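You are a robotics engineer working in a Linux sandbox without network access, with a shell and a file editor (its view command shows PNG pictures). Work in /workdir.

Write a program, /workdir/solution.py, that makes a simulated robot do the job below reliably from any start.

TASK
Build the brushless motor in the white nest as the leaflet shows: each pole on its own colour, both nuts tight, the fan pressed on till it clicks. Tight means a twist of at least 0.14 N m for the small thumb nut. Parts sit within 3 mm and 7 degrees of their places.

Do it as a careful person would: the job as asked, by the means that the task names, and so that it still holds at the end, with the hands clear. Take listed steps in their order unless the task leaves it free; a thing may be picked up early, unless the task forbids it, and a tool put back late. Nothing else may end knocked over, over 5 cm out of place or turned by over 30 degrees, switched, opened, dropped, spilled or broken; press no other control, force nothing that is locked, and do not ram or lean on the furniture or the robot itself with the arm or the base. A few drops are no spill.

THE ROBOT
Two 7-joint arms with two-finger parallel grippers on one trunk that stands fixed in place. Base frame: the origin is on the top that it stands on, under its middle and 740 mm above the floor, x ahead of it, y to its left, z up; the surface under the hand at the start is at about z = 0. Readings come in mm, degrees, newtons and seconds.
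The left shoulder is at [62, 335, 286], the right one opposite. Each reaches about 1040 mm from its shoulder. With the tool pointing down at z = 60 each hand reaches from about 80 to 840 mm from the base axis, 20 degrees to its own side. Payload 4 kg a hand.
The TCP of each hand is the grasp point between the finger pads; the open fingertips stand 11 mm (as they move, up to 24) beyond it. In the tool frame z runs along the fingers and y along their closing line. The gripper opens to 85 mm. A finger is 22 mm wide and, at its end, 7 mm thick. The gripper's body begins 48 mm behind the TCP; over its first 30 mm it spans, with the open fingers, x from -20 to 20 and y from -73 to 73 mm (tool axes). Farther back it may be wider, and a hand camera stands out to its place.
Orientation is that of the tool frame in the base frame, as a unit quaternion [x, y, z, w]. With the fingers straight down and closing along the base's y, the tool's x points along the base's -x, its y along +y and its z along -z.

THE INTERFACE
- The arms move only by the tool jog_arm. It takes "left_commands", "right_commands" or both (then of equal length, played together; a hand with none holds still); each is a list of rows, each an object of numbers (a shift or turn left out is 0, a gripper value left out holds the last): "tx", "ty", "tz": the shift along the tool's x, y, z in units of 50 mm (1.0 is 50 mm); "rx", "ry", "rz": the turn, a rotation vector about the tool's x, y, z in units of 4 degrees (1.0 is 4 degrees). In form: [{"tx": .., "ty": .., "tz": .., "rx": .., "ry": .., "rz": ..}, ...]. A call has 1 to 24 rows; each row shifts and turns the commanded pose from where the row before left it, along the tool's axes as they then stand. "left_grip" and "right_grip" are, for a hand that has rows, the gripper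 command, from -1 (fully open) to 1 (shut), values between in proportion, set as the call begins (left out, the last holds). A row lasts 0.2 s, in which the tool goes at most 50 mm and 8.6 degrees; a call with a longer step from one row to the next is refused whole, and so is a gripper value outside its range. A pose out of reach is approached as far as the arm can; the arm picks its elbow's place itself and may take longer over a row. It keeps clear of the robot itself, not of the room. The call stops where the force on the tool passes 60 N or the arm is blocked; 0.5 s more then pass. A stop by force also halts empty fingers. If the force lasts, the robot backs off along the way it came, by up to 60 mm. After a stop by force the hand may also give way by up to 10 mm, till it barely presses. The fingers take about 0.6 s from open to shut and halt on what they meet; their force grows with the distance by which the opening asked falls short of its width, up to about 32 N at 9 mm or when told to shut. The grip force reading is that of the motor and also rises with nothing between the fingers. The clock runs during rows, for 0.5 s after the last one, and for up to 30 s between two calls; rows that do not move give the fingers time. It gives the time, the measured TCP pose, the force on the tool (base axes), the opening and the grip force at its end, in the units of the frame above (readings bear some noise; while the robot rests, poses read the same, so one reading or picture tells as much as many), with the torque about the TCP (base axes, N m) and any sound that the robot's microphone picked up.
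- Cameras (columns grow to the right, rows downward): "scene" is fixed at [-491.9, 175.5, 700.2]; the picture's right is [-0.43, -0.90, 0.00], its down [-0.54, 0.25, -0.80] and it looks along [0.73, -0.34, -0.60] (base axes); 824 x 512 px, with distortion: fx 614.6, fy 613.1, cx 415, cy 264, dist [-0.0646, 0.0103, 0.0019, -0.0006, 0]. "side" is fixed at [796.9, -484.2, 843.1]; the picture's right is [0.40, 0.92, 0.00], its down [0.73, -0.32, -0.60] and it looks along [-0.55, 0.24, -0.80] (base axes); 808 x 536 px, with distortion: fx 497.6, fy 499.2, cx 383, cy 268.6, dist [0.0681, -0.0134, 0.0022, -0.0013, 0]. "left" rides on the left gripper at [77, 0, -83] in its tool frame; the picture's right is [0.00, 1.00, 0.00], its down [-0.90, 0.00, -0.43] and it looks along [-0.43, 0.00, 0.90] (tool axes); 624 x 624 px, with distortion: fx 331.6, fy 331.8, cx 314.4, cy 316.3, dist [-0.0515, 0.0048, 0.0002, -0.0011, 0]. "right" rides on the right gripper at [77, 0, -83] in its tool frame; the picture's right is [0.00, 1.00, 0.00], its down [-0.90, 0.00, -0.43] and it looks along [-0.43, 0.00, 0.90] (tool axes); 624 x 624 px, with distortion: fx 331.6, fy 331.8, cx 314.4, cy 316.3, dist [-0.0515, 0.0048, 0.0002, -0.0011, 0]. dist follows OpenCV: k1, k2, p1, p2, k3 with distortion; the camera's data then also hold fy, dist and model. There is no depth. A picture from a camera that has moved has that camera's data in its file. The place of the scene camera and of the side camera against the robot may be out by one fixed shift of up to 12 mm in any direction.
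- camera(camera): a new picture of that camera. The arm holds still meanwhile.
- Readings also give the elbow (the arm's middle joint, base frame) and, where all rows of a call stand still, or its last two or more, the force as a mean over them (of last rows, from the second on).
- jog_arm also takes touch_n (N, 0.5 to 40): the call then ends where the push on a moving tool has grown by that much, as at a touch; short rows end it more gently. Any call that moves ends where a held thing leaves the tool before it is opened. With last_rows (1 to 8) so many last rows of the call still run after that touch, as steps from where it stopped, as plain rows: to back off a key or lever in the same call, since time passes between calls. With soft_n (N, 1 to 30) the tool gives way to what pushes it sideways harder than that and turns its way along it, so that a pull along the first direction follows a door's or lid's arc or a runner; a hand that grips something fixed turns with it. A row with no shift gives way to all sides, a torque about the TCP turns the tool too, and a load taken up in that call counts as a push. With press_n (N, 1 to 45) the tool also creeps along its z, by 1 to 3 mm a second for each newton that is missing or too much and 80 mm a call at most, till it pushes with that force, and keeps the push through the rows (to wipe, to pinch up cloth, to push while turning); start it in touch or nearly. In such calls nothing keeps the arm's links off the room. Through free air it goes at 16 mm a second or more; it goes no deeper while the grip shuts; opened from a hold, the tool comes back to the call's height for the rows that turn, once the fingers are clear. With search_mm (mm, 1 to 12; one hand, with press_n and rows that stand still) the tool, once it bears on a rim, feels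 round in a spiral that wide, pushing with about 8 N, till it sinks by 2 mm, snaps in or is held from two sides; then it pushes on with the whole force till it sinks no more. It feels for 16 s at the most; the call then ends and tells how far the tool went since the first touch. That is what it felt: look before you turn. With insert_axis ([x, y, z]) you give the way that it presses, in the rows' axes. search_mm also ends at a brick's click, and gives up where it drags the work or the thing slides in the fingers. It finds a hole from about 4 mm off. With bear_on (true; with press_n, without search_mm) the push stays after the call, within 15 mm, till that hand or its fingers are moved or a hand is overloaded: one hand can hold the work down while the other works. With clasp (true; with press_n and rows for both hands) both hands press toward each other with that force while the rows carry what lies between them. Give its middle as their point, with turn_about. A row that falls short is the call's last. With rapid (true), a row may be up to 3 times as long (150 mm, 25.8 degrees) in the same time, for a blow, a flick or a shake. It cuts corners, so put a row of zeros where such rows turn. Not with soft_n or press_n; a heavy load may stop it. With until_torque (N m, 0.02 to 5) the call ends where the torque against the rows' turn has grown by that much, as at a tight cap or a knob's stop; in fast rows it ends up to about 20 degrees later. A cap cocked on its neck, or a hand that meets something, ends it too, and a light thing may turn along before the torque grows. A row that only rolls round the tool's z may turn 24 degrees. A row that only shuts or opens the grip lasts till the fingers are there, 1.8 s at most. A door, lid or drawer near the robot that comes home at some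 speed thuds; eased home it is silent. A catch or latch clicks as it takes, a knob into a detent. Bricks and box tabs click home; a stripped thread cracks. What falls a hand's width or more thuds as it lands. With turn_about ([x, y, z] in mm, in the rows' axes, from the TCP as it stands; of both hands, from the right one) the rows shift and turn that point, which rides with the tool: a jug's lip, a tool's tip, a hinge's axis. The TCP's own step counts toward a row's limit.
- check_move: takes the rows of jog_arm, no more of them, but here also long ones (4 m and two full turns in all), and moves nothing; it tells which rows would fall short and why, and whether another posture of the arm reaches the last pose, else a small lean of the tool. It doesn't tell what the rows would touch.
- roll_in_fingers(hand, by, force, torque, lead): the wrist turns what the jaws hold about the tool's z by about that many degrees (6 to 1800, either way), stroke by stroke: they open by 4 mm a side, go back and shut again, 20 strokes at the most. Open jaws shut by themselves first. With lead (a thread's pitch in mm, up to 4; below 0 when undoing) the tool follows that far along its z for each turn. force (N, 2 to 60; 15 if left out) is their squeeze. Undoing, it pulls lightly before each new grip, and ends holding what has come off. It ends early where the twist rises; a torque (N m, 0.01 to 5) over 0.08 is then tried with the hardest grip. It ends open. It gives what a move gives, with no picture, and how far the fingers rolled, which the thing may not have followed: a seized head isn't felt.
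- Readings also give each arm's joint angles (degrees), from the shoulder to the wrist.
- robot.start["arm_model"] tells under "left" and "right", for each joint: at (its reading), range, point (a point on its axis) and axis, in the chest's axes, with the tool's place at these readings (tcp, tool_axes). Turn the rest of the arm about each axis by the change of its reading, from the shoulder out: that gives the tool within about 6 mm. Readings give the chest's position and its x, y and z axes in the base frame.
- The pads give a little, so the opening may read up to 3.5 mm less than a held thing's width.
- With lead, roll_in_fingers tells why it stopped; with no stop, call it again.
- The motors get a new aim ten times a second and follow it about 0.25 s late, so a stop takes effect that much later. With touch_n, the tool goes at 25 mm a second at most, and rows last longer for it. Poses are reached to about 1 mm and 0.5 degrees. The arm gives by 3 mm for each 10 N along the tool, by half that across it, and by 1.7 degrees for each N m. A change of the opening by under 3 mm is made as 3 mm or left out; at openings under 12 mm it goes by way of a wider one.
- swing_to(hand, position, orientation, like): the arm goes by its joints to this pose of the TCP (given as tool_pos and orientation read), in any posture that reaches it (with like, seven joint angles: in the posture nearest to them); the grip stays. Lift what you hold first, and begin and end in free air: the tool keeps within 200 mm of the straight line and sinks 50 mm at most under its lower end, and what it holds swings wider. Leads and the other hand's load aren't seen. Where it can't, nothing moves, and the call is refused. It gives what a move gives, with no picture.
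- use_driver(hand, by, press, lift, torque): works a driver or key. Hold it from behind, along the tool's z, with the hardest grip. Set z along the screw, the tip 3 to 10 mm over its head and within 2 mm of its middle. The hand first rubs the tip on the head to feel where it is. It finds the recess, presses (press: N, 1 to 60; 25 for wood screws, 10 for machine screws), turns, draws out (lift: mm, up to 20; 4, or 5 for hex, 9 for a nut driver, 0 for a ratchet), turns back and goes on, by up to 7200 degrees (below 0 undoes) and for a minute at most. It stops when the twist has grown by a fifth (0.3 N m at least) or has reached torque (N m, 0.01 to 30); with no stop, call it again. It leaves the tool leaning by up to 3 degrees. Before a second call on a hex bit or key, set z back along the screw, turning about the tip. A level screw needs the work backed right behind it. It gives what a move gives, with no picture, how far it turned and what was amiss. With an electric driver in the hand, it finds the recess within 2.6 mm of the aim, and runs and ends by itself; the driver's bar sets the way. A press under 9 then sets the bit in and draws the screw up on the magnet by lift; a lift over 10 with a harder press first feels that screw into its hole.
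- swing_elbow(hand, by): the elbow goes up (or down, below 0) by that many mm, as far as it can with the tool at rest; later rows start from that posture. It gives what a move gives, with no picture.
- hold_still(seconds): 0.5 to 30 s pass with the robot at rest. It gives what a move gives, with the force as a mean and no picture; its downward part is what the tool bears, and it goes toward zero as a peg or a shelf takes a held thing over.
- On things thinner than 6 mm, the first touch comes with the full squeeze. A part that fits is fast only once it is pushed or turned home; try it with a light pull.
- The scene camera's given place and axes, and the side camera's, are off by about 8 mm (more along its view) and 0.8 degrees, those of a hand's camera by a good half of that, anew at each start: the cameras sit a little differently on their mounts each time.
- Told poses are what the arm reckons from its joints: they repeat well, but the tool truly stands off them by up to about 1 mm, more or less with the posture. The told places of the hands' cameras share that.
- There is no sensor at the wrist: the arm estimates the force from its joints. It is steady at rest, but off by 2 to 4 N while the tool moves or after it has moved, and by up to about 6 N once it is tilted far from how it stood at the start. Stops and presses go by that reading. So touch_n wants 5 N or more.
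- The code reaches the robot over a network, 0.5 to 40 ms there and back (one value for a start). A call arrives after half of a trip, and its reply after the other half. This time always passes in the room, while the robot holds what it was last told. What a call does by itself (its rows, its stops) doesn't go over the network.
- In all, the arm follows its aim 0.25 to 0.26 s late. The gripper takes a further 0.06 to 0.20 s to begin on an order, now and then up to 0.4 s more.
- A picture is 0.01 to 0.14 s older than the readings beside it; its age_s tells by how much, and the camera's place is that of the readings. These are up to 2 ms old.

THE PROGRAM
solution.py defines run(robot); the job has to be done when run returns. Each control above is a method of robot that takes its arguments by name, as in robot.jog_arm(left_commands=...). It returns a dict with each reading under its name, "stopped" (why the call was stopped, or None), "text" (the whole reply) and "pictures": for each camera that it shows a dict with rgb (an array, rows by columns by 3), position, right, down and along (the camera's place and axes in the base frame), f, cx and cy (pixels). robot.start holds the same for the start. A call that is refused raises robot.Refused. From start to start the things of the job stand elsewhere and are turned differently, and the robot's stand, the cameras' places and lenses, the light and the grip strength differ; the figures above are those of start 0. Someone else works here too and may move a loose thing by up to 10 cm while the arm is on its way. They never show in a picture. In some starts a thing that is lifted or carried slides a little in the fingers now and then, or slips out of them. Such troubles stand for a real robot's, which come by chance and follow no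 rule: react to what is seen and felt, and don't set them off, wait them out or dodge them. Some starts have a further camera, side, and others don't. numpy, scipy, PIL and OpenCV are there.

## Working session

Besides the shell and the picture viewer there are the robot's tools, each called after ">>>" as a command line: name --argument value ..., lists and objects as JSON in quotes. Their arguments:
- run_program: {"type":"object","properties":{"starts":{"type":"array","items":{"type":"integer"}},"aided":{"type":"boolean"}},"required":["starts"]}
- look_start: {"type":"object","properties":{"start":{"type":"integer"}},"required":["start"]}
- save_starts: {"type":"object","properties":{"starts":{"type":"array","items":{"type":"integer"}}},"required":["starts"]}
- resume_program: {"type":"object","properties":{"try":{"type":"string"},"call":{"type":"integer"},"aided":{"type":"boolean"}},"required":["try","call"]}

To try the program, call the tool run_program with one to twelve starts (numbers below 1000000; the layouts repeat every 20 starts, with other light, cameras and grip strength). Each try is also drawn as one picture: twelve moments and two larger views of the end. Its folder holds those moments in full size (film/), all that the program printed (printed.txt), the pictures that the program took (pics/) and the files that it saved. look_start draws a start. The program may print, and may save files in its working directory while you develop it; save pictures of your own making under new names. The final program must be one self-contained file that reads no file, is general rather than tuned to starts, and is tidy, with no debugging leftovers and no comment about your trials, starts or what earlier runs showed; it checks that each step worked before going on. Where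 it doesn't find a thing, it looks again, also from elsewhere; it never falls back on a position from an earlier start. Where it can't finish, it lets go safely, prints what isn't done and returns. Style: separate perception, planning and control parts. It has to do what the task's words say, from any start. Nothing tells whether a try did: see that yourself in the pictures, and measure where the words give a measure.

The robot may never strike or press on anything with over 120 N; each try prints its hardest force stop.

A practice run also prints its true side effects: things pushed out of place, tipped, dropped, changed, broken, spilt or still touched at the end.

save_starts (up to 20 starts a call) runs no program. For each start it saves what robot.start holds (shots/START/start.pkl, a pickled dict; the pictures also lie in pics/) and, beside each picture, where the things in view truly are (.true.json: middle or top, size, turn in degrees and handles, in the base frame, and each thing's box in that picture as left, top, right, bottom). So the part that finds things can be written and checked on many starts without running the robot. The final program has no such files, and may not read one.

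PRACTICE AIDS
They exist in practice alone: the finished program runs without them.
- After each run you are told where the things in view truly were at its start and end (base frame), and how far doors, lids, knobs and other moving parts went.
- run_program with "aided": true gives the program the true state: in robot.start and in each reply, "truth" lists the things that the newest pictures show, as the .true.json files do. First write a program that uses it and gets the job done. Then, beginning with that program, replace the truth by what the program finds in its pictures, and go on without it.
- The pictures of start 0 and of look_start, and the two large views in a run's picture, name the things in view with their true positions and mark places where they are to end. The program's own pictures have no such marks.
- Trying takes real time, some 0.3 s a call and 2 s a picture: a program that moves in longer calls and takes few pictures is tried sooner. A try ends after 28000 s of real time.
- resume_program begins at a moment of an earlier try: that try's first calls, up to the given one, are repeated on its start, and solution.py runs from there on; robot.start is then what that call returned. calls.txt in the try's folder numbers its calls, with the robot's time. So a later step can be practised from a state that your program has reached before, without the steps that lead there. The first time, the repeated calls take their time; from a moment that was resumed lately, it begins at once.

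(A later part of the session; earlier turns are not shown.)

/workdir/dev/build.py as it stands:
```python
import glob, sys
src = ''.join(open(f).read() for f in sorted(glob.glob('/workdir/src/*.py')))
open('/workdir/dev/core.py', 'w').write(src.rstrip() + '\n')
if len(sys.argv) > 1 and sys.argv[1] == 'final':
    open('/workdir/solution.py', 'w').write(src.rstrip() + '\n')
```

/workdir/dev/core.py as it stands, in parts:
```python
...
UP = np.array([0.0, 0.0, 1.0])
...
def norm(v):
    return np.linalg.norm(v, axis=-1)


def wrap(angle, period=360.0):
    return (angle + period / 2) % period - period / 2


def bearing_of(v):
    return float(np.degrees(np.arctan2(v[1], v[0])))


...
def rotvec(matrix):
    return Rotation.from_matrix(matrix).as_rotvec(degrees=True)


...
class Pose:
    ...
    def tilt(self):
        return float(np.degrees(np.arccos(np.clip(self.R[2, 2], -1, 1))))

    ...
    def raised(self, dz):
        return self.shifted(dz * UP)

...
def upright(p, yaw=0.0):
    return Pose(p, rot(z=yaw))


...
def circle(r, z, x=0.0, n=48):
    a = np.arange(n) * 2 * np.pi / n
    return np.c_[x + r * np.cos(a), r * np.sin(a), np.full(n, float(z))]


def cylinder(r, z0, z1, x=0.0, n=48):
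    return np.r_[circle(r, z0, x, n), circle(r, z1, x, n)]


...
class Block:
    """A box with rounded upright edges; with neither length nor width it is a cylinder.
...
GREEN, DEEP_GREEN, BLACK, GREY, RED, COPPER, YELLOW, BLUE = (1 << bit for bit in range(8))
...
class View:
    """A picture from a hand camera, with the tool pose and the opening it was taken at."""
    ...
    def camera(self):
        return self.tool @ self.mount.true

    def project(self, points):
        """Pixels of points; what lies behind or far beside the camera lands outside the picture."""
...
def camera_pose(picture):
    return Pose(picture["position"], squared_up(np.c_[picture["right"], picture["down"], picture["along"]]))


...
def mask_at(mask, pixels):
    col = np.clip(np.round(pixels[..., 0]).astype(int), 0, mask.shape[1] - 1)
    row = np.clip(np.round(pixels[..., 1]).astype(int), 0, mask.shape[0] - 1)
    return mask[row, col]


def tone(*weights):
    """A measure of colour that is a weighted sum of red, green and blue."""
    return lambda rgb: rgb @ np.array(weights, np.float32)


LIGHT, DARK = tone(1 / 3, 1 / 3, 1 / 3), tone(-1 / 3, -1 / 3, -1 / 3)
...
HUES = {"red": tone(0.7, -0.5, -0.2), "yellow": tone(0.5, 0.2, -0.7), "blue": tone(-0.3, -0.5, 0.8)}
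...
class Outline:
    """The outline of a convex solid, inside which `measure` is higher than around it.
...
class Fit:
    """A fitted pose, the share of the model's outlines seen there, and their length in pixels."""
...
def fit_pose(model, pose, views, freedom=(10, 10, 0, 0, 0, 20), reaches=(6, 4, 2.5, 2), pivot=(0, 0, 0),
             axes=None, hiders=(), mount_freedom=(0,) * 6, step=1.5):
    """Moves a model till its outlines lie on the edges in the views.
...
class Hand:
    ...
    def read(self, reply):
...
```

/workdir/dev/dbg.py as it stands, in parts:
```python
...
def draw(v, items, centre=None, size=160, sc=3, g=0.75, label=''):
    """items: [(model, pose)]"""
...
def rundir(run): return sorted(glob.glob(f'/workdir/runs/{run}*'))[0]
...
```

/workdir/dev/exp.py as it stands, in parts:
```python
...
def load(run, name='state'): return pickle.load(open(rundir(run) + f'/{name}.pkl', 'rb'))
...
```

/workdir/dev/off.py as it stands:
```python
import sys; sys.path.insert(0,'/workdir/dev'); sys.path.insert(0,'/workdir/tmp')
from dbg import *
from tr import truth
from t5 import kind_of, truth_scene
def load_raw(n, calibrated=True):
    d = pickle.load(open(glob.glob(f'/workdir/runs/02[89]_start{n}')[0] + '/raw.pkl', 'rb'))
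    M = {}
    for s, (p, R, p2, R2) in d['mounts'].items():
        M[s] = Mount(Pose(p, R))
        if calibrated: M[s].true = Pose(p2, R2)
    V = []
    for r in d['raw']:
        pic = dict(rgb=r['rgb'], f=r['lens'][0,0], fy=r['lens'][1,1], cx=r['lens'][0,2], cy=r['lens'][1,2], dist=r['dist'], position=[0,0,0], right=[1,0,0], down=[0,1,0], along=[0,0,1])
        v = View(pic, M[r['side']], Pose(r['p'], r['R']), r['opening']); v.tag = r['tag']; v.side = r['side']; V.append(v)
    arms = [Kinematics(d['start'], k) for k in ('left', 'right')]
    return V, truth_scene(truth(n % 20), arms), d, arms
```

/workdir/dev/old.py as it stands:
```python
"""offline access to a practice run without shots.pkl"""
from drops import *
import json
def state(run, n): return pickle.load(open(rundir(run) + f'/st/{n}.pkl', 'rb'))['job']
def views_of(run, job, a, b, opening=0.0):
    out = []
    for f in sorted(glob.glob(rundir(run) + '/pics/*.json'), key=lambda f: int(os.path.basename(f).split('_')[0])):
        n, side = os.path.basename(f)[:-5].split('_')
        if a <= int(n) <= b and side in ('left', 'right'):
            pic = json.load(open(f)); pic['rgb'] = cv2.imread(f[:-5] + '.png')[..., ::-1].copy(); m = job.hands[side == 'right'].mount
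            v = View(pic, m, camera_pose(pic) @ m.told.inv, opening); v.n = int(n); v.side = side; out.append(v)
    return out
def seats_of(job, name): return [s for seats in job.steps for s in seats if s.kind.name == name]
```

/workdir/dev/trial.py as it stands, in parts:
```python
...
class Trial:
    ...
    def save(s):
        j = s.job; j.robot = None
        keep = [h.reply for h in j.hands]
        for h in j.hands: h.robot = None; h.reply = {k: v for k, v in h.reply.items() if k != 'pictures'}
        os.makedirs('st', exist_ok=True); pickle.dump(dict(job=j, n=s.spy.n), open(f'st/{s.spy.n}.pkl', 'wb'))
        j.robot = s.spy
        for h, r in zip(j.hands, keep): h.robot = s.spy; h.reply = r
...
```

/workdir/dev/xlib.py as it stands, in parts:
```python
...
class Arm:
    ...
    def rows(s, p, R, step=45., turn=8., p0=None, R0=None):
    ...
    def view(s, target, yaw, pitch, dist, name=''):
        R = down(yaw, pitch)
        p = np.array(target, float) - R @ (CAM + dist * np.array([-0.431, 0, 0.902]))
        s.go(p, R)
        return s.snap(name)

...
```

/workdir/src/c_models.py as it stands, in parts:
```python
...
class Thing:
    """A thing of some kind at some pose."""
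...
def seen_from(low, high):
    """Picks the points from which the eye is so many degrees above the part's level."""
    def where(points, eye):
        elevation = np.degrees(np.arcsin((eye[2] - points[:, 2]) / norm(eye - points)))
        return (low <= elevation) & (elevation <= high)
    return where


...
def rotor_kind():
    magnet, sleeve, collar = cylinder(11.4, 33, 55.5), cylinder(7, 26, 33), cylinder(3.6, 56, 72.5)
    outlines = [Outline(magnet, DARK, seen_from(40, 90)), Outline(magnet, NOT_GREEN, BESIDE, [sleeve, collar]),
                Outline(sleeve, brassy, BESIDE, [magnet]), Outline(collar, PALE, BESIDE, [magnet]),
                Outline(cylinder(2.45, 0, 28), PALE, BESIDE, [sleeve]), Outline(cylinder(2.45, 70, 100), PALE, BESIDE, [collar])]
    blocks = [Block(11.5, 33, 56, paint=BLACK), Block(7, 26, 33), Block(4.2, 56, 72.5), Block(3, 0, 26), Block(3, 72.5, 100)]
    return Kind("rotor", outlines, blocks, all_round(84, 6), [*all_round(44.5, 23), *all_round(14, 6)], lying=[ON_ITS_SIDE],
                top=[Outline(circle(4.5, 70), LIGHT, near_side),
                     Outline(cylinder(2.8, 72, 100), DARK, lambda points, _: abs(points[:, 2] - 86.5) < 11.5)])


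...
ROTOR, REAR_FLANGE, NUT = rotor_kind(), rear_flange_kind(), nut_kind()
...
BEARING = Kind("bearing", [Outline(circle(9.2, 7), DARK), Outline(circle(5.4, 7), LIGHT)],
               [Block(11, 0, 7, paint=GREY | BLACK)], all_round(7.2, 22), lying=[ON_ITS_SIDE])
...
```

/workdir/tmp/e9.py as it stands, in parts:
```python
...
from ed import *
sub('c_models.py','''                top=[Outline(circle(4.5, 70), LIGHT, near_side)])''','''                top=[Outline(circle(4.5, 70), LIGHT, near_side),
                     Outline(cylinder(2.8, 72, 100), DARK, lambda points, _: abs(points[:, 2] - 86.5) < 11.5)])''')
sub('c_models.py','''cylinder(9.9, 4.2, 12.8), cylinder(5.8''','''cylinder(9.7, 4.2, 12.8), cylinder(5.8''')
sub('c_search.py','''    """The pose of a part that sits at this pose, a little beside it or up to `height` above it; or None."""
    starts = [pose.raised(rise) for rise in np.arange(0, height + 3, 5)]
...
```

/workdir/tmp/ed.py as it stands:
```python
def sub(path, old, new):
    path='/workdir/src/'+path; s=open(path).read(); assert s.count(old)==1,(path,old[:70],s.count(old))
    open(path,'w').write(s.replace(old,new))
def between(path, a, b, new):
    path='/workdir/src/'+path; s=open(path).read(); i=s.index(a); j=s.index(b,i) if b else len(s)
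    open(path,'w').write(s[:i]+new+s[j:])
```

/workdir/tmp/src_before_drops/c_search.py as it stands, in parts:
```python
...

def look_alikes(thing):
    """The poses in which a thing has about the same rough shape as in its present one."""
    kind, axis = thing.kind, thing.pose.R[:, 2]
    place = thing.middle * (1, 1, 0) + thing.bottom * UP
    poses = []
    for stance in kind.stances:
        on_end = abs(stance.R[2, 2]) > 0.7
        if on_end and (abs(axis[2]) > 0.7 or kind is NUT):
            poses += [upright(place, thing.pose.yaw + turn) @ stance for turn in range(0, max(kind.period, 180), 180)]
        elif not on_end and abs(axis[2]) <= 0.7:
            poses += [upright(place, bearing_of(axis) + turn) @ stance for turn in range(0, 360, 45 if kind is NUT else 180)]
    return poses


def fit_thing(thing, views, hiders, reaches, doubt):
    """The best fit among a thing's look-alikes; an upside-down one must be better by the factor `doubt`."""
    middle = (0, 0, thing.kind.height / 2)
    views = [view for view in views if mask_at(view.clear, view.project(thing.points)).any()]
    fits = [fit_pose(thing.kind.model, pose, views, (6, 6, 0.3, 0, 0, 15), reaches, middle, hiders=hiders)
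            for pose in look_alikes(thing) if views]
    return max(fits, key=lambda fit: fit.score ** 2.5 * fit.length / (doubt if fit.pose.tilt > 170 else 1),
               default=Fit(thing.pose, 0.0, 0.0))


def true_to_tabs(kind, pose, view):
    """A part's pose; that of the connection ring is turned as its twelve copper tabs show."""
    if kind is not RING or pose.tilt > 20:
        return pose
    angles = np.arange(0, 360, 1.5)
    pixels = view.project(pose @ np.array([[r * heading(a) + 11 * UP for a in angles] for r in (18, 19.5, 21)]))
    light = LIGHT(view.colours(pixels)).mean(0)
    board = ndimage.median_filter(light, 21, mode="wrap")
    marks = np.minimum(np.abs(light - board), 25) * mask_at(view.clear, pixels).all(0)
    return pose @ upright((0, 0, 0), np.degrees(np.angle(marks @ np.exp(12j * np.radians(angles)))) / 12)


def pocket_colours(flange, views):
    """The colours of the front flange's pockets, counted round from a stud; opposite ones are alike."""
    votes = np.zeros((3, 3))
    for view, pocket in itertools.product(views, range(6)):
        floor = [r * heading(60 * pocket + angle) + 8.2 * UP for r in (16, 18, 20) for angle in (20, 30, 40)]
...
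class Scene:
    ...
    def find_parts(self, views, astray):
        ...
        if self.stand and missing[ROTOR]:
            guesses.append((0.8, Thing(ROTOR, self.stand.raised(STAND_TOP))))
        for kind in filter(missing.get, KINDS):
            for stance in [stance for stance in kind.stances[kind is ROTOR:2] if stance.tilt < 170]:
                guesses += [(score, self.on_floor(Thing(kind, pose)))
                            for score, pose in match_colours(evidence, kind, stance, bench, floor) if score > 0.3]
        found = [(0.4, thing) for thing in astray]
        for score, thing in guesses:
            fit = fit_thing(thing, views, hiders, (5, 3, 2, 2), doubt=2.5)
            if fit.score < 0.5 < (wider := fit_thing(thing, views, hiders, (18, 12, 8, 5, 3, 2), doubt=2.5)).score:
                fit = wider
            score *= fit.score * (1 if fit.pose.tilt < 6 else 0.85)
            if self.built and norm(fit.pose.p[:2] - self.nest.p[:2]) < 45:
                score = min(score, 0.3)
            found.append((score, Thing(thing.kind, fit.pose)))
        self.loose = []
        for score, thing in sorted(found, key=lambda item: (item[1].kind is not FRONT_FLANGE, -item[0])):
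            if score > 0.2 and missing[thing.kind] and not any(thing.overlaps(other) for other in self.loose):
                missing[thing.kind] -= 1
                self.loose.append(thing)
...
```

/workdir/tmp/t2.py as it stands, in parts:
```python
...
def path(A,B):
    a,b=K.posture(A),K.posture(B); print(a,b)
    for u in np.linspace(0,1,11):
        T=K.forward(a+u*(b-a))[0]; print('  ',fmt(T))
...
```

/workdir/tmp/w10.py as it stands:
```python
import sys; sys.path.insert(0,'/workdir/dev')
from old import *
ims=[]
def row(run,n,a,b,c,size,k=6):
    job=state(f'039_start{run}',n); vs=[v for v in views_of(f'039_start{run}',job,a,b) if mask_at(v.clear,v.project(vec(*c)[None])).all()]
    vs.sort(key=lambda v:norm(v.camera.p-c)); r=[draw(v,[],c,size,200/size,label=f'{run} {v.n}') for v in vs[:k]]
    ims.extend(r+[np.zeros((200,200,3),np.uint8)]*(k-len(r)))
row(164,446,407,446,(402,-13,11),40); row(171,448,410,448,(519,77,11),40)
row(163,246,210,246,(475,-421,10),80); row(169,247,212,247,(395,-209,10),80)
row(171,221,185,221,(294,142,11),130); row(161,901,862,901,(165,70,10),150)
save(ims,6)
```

View /workdir/tmp/a.png

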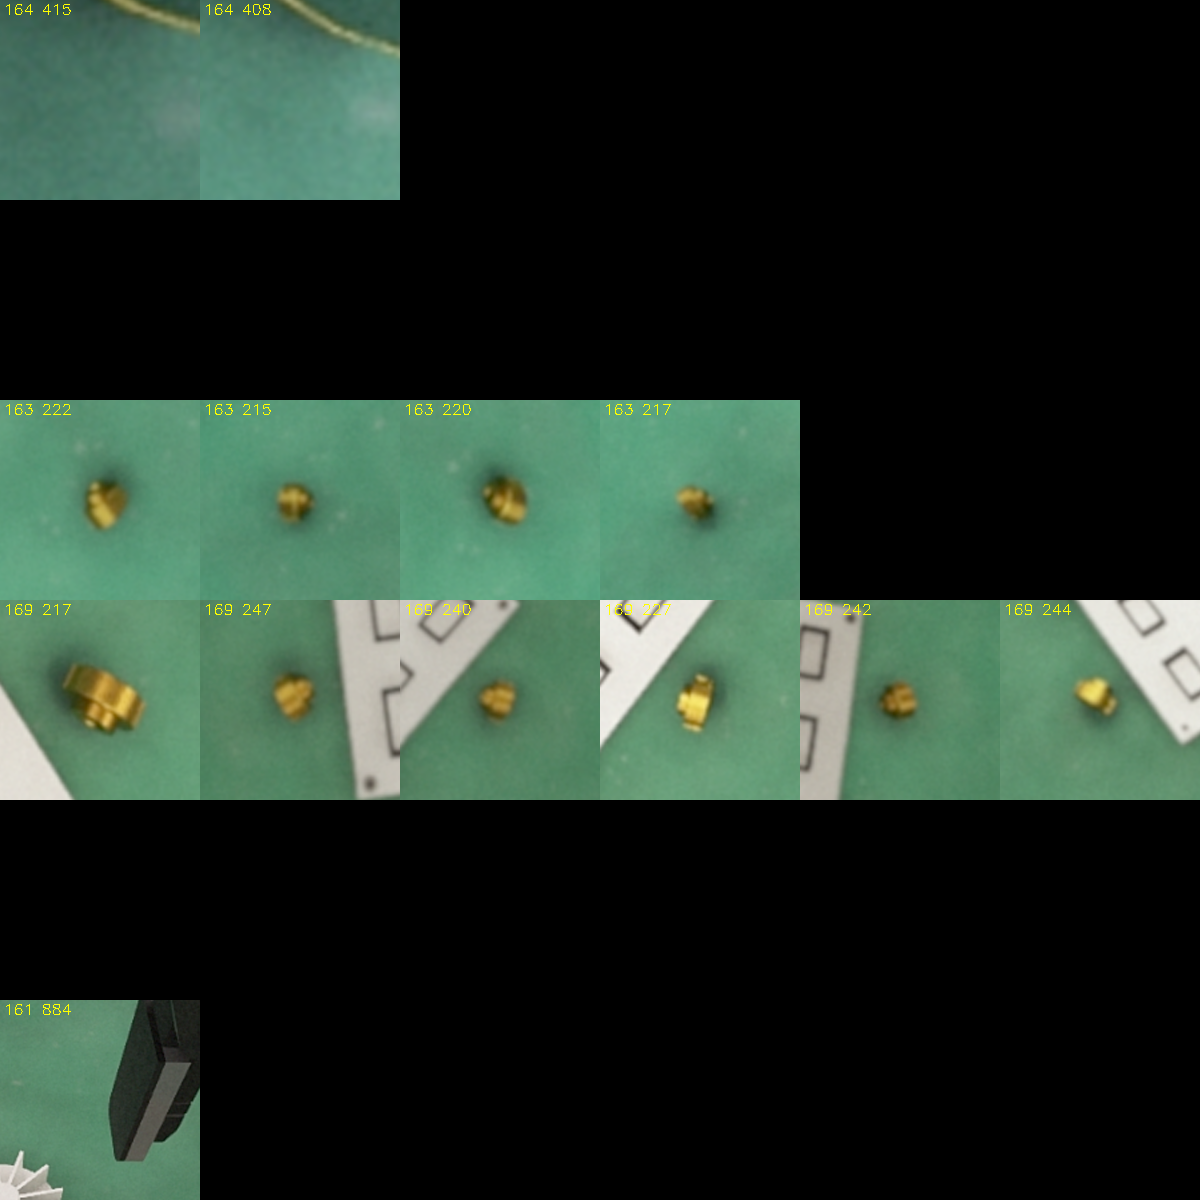

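```bash
cd /workdir && ls runs/039_start164/pics | grep png | sort -n | tail -n +5 | head -12 | tr '\n' ' '; ls runs/039_start164/pics | grep png | sort -n | tail -2; awk '{print $1}' runs/039_start164/moves.txt | python3 -c "
import sys; n=[int(l) for l in sys.stdin]; m=[k for k in range(1,max(n)) if k not in set(n)]; print(len(m), m[:12], m[-2:])"; ls runs/039_start164/pics | grep -c png; cat tmp/mc.txt
```

```text
013_right.png 015_right.png 018_right.png 021_right.png 024_right.png 026_right.png 029_right.png 037_left.png 039_left.png 042_left.png 045_left.png 048_left.png 967_left.png
970_left.png
276 [10, 12, 14, 16, 18, 20, 22, 27, 29, 31, 33, 35] [898, 901]
280
```

```bash
cd /workdir && python3 - <<'E'
s=open('dev/old.py').read()
a=s.index('def views_of'); b=s.index('def seats_of')
s=s[:a]+'''def views_of(run, job, a, b):
    d = rundir(run); rows = {int(l.split()[0]): l for l in open(d + '/moves.txt')}; out = []
    calls = [k for k in range(1, max(rows) + 2) if k not in rows]
    files = sorted((f for f in glob.glob(d + '/pics/*.json') if not os.path.basename(f).startswith('000')), key=lambda f: int(os.path.basename(f).split('_')[0]))
    for n, f in zip(calls, files):
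        if a <= n <= b:
            side = f[:-5].split('_')[-1]; pic = json.load(open(f)); pic['rgb'] = cv2.imread(f[:-5] + '.png')[..., ::-1].copy(); m = job.hands[side == 'right'].mount
            last = rows[max(k for k in rows if k < n and rows[k].split()[2] == side[0])]
            v = View(pic, m, camera_pose(pic) @ m.told.inv, float(re.search(r' w (\\S+)', last).group(1))); v.n = n; v.side = side; out.append(v)
    return out
'''+s[b:]
open('dev/old.py','w').write(s)
E
python3 tmp/w10.py
```

```text
(no output)
```

View /workdir/tmp/a.png

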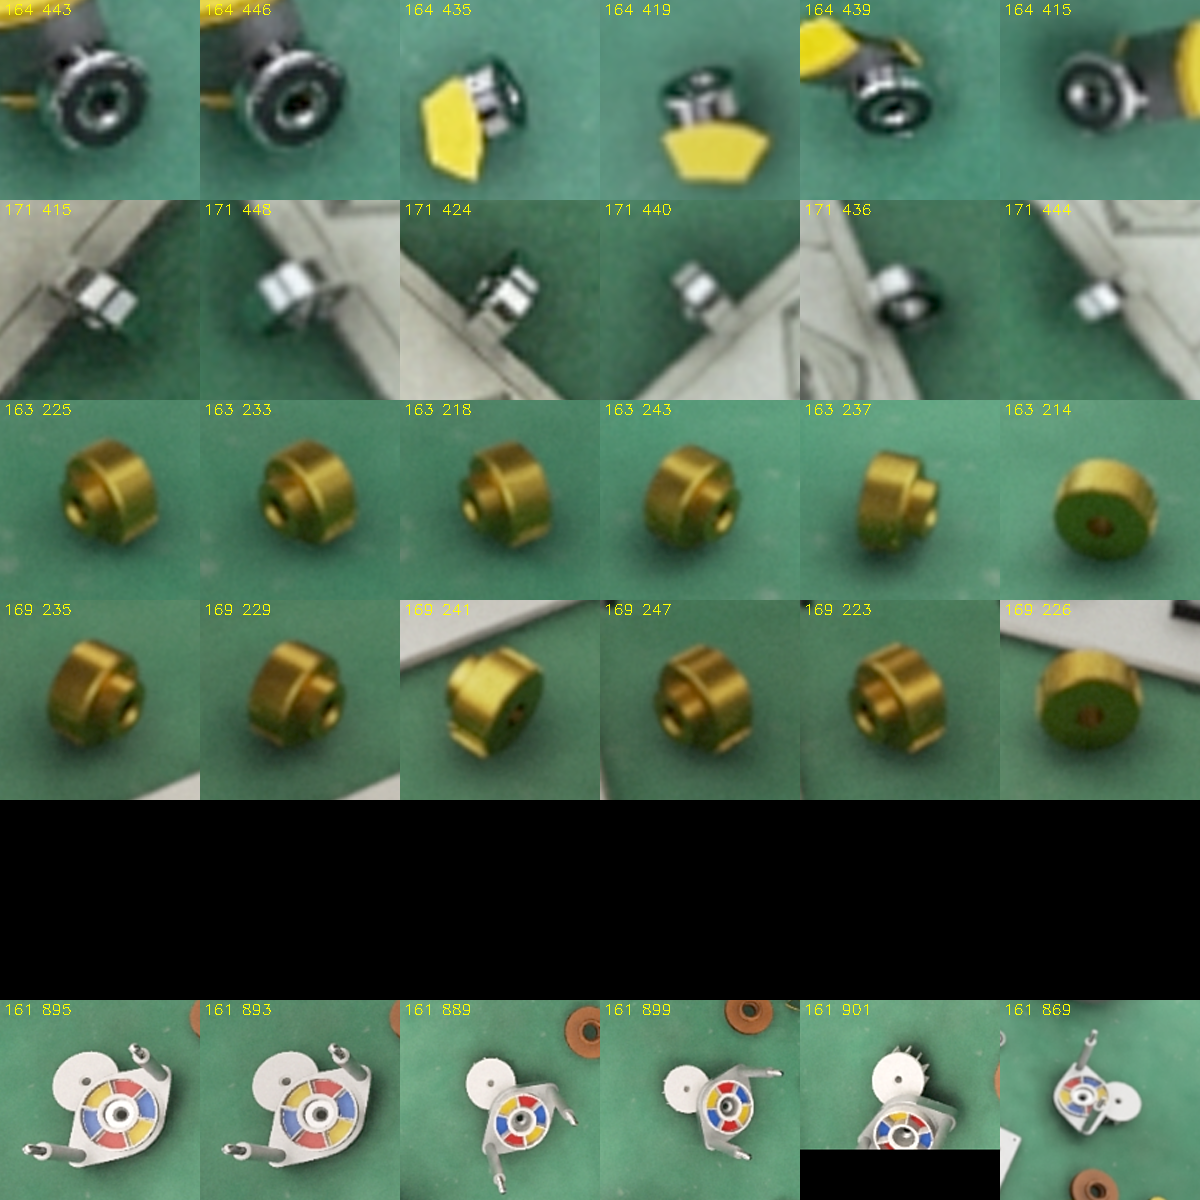

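```bash
cd /workdir && cat > tmp/w11.py <<'E'
import sys; sys.path.insert(0,'/workdir/dev')
from old import *
job=state('039_start171',221); vs=views_of('039_start171',job,170,261); c=vec(294,142,11)
print([(v.n,v.side[0],v.project(c).round().tolist(),bool(mask_at(v.clear,v.project(c)))) for v in vs if v.n<222])
vs=[v for v in vs if 0<v.project(c).min() and v.project(c).max()<624]
save([draw(v,[],c,150,1.3,label=str(v.n)) for v in vs[:12]],6)
E
python3 tmp/w11.py; grep -n "^parts\|^FREE" runs/039_start171/log.txt | head -8 | cut -c1-60; cat tmp/mc.txt | cut -c1-150
```

```text
[(175, 'l', [444.0, 407.0], False), (182, 'l', [462.0, 448.0], False), (189, 'l', [-132.0, 1100.0], False), (201, 'l', [-247.0, 38.0], False), (208, 'l', [-475.0, -14.0], False), (210, 'l', [-384.0, 6.0], False), (214, 'l', [-378.0, 2.0], False)]
3:parts 69 missing [] lying [('red pole', array([256., -31.,
21:FREE 111
22:parts 149 missing ['rotor'] lying [('red pole', array([38
30:FREE 161
46:FREE 210
51:FREE 221
52:parts 261 missing ['rotor'] lying [('red pole', array([25
55:FREE 261
```

View /workdir/tmp/a.png

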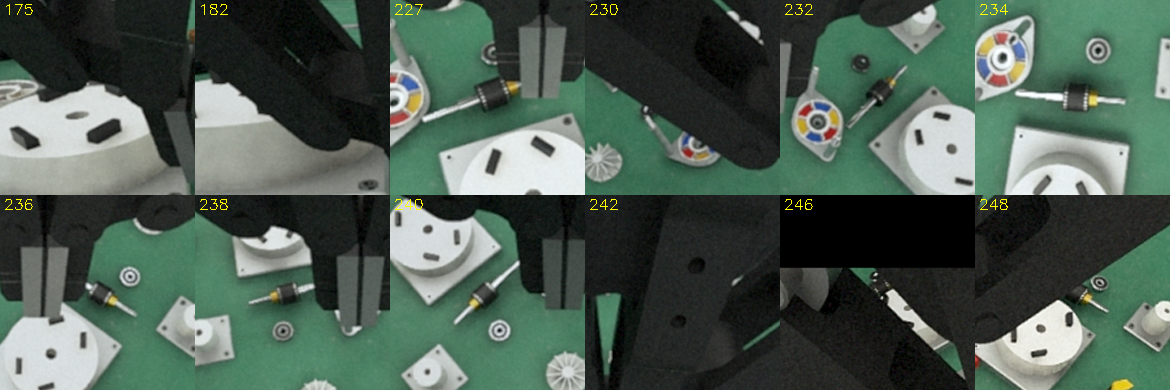

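```bash
cd /workdir && python3 - <<'E'
import sys; sys.path.insert(0,'tmp')
from ed import *
between('c_search.py','def look_alikes','def true_to_tabs','''def look_alikes(thing):
    """The other poses in which a thing has about the same rough shape as in its present one."""
    kind, axis = thing.kind, thing.pose.R[:, 2]
    place = thing.middle * (1, 1, 0) + thing.bottom * UP
    poses = []
    for stance in kind.stances:
        on_end = abs(stance.R[2, 2]) > 0.7
        if on_end and (abs(axis[2]) > 0.7 or kind in (NUT, BEARING)):
            poses += [upright(place, thing.pose.yaw + turn) @ stance for turn in range(0, max(kind.period, 180), 180)]
        elif not on_end and abs(axis[2]) <= 0.7:
            poses += [upright(place, bearing_of(axis) + turn) @ stance for turn in range(0, 360, 180 if kind.period > 30 else 45)]
    return [pose for pose in poses if norm(rotvec(pose.R @ thing.pose.R.T)) > 1]


def fit_thing(thing, views, hiders, reaches, doubt, lean=0.0):
    """The best fit from a thing's pose or a look-alike, and with up to `lean` degrees more tilt.

    To count as turned over, it must fit better by the factor `doubt`.
    """
    def merit(fit):
        overturned = (fit.pose.tilt > 135) != (thing.pose.tilt > 135)
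        return fit.score ** 2.5 * fit.length / (doubt if overturned else 1 if fit is fits[0] else 1.05)

    views = [view for view in views if mask_at(view.clear, view.project(thing.points)).any()]
    fits = [fit_pose(thing.kind.model, pose.raised(lean / 6), views, (6, 6, 0.3 + lean / 3, lean, lean, 15), reaches,
                     (0, 0, thing.kind.height / 2), hiders=hiders) for pose in (thing.pose, *look_alikes(thing)) if views]
    return max(fits, key=merit, default=Fit(thing.pose, 0.0, 0.0))


def confirm(thing, views, hiders):
    """The fit for a thing that the colours suggest; where it is poor, the thing may lie further off or lean on something."""
    fit = fit_thing(thing, views, hiders, (5, 3, 2, 2), doubt=2.5)
    if fit.score < 0.5 < (wider := fit_thing(thing, views, hiders, (18, 12, 8, 5, 3, 2), doubt=2.5)).score:
        fit = wider
    if fit.score < 0.65:
        leaning = fit_thing(thing, views, hiders, (10, 8, 5, 3, 2, 2), doubt=2.5, lean=15)
        if leaning.score > max(fit.score + 0.15, 0.5) and Thing(thing.kind, leaning.pose).bottom > -2.5:
            return leaning
    return fit


''')
sub('c_search.py','''            fit = fit_thing(thing, views, hiders, (5, 3, 2, 2), doubt=2.5)
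            if fit.score < 0.5 < (wider := fit_thing(thing, views, hiders, (18, 12, 8, 5, 3, 2), doubt=2.5)).score:
                fit = wider
            score *=''','''            fit = confirm(thing, views, hiders)
            score *=''')
sub('c_models.py','Block(7, 26, 33), Block(4.2','Block(7, 26, 33, paint=YELLOW), Block(4.2')
E
python3 dev/build.py
cat > tmp/w12.py <<'E'
import sys; sys.path.insert(0,'/workdir/dev')
from old import *
head, boss = cylinder(9.75, 4.2, 12.7), cylinder(5.8, 0, 4.2)
base=NUT.model
def ends(lo):
    return base[:3]+[Outline(circle(2.65,13),DARK,seen_from(lo,90)),Outline(circle(3.1,1.8),DARK,seen_from(-90,-lo))]+base[5:]
def sil(m,*extra): return [Outline(head,m,behind=[boss]),Outline(boss,m,behind=[head]),*extra]
NB=tone(0.3,0.4,-1.0)
V={'now':base,'sil brassy':sil(brassy),'sil Y':sil(HUES['yellow']),'sil -B':sil(tone(0,0,-1)),'sil NB':sil(NB),
   'olive':sil(lambda c:200*(c[...,0]+c[...,1]-2*c[...,2])/(c.sum(-1)+20))}
data=[]
for run,n,a,b,c,yaw in((163,246,210,246,(475,-421,10),-98),(169,247,212,247,(395,-209,10),-65)):
    job=state(f'039_start{run}',n)
    data+=[(v,c,yaw) for v in views_of(f'039_start{run}',job,a,b) if norm(v.camera.p-c)<200]
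for k,m in V.items():
    out=[]
    for v,c,yaw in data:
        fits=[fit_pose(m,upright((c[0]+1,c[1]-1,0),t)@NUT.stances[1],[v],(6,6,.3,0,0,15),(12,8,5,3,2),(0,0,6.5)) for t in range(0,360,45)]
        f=max(fits,key=lambda f:f.score**2.5*f.length); out.append(f'{wrap(bearing_of(f.pose.R[:,2])-yaw):.0f}/{100*f.score:.0f}')
    print(k,*out)
E
python3 tmp/w12.py;  cat tmp/mc.txt | cut -c1-150
```

```text
now -30/59 88/57 38/62 94/61 -144/65 82/63 93/86 -143/63 95/86 -137/66 -38/58 85/66 -141/53 94/82 -142/58 93/78 -141/57 80/56 129/48 85/78
sil brassy -116/75 88/57 93/77 -46/69 -97/85 -49/67 93/86 85/80 95/86 91/87 86/74 88/66 91/78 94/82 82/75 93/79 85/78 81/56 95/75 85/78
sil Y -102/67 88/65 -76/71 88/73 -98/72 86/68 91/71 -92/65 93/81 -83/62 -106/58 86/56 -108/58 93/74 -105/58 92/70 -106/57 87/36 -110/63 87/63
sil -B 89/93 90/73 89/92 91/75 91/86 90/79 89/73 90/83 90/82 88/89 89/84 90/78 91/89 87/86 90/81 90/82 90/83 89/65 90/91 89/83
sil NB 89/96 89/79 88/89 89/95 88/95 87/86 91/85 -90/93 92/90 89/86 -95/81 90/76 -87/78 91/86 91/78 91/85 -85/72 89/59 93/82 88/77
olive 86/76 88/70 87/83 86/68 85/87 86/72 93/86 86/78 95/80 87/80 86/78 84/74 87/80 94/82 85/82 93/84 86/85 86/57 93/80 85/78
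```

```bash
cd /workdir; ps aux | grep -E "python" | grep -v grep | head; echo; cat tmp/mc.txt | head -50; wc -l src/*.py; free -m
```

```text
  162 src/a_base.py
  249 src/b_vision.py
  223 src/c_models.py
  326 src/c_search.py
  481 src/d_plan.py
  151 src/e_control.py
  381 src/f_job.py
 1973 total
               total        used        free      shared  buff/cache   available
Mem:            3984         561        3190          13         470        3423
Swap:              0           0           0
```

```bash
cd /workdir; cat tmp/mc.py
```

```text
"""offline: can the planner bring a fallen part to its seat?"""
import sys,time; sys.path.insert(0,'/workdir/dev')
from off import *
import trial
class H:
    def __init__(s,arm): s.arm=arm; s.side='l' if arm.sign>0 else 'r'; s.joints=arm.posture(pointing_down(arm.shoulder+400*heading(-40*arm.sign),180-40*arm.sign).at_height(300)); s.pose=arm.forward(s.joints)[0]
def scene(n):
    f=f'/workdir/tmp/scene{n}.pkl'
    if not os.path.exists(f):
        V,ts,d,arms=load_raw(n); sc=Scene(ts.shoulders); sc.nest,sc.leaflet=ts.nest,ts.leaflet
        for k in sc.find_parts([v for v in V if v.tag=='survey'],[]): sc.loose+=[t for t in ts.loose if t.kind is k and not any(t.overlaps(o) for o in sc.loose)]
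        pickle.dump((sc,arms),open(f,'wb'))
    return pickle.load(open(f,'rb'))
def case(seed):
    rng=np.random.default_rng(seed); sc,arms=scene(60+seed%20); steps=leaflet_steps(list(PAINTS)); order=[s for st in steps for s in sorted(st,key=lambda s:s.late)]
    k=rng.choice([0,1,4,6,7,7,8,8,9,9,10,11,12,13,14,14]); seat=order[k]
    for s in order[:k+1]:
        th=next(t for t in sc.loose if t.kind is s.kind); sc.loose.remove(th)
        sc.bare|=distance_to(th.blocks,grid_places()+(th.bottom+2)*UP)<25
        if s is not seat: sc.seated[s]=Thing(s.kind,sc.nest@s.pose)
    sc.loose=[Thing(trial.copy.copy(t.kind) and twin(t.kind),t.pose) if t.kind is seat.kind else t for t in sc.loose]
    st=seat.kind.stances; st=st[rng.integers(1,len(st))] if rng.random()<.85 or seat.kind is ROTOR else st[0]
    p=th.middle+rng.uniform(0,.7)*(sc.nest.p-th.middle)+rng.normal(0,60,3); p[2]=0; yaw=rng.uniform(0,360); way=heading(rng.uniform(0,360))
    obs=[b for b in sc.obstacles() if b.z1>4.5]
    for _ in range(300):
        t=sc.on_floor(Thing(seat.kind,upright(p,yaw)@st))
        if t.bottom<5 and distance_to(obs,t.points).min()>0.3 and distance_to(t.blocks,np.concatenate([b.points for b in obs])).min()>0.3: break
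        p=p+way
    sc.loose.append(t); return sc,[H(a) for a in arms],seat,t
def twin(kind):
    k=Kind.__new__(Kind); k.__dict__.update(kind.__dict__); return k
if __name__=='__main__':
  for seed in eval(sys.argv[1]):
    sc,hands,seat,t=case(seed); busy=hands[0]; out=f'{seat.kind.name} {t.middle[:2].astype(int)} t{t.pose.tilt:.0f}'; t0=time.time(); ok='LONG'
    for _ in range(7):
        p=plan_carry(sc,hands,busy,[seat])
        if p is None: ok='NONE'; break
        busy=p.hand; out+=f' | {"" if p.thing.kind is seat.kind else p.thing.kind.name} {p.hand.side} p{p.grip.pitch} w{p.grip.pinch.width} t{p.pose.tilt:.0f}'
        if p.seat: ok='ok'; break
        p.thing.pose=landing(p.thing.kind,p.pose)
    print(ok,seed,out,f'[{time.time()-t0:.0f}s]',flush=True)
```

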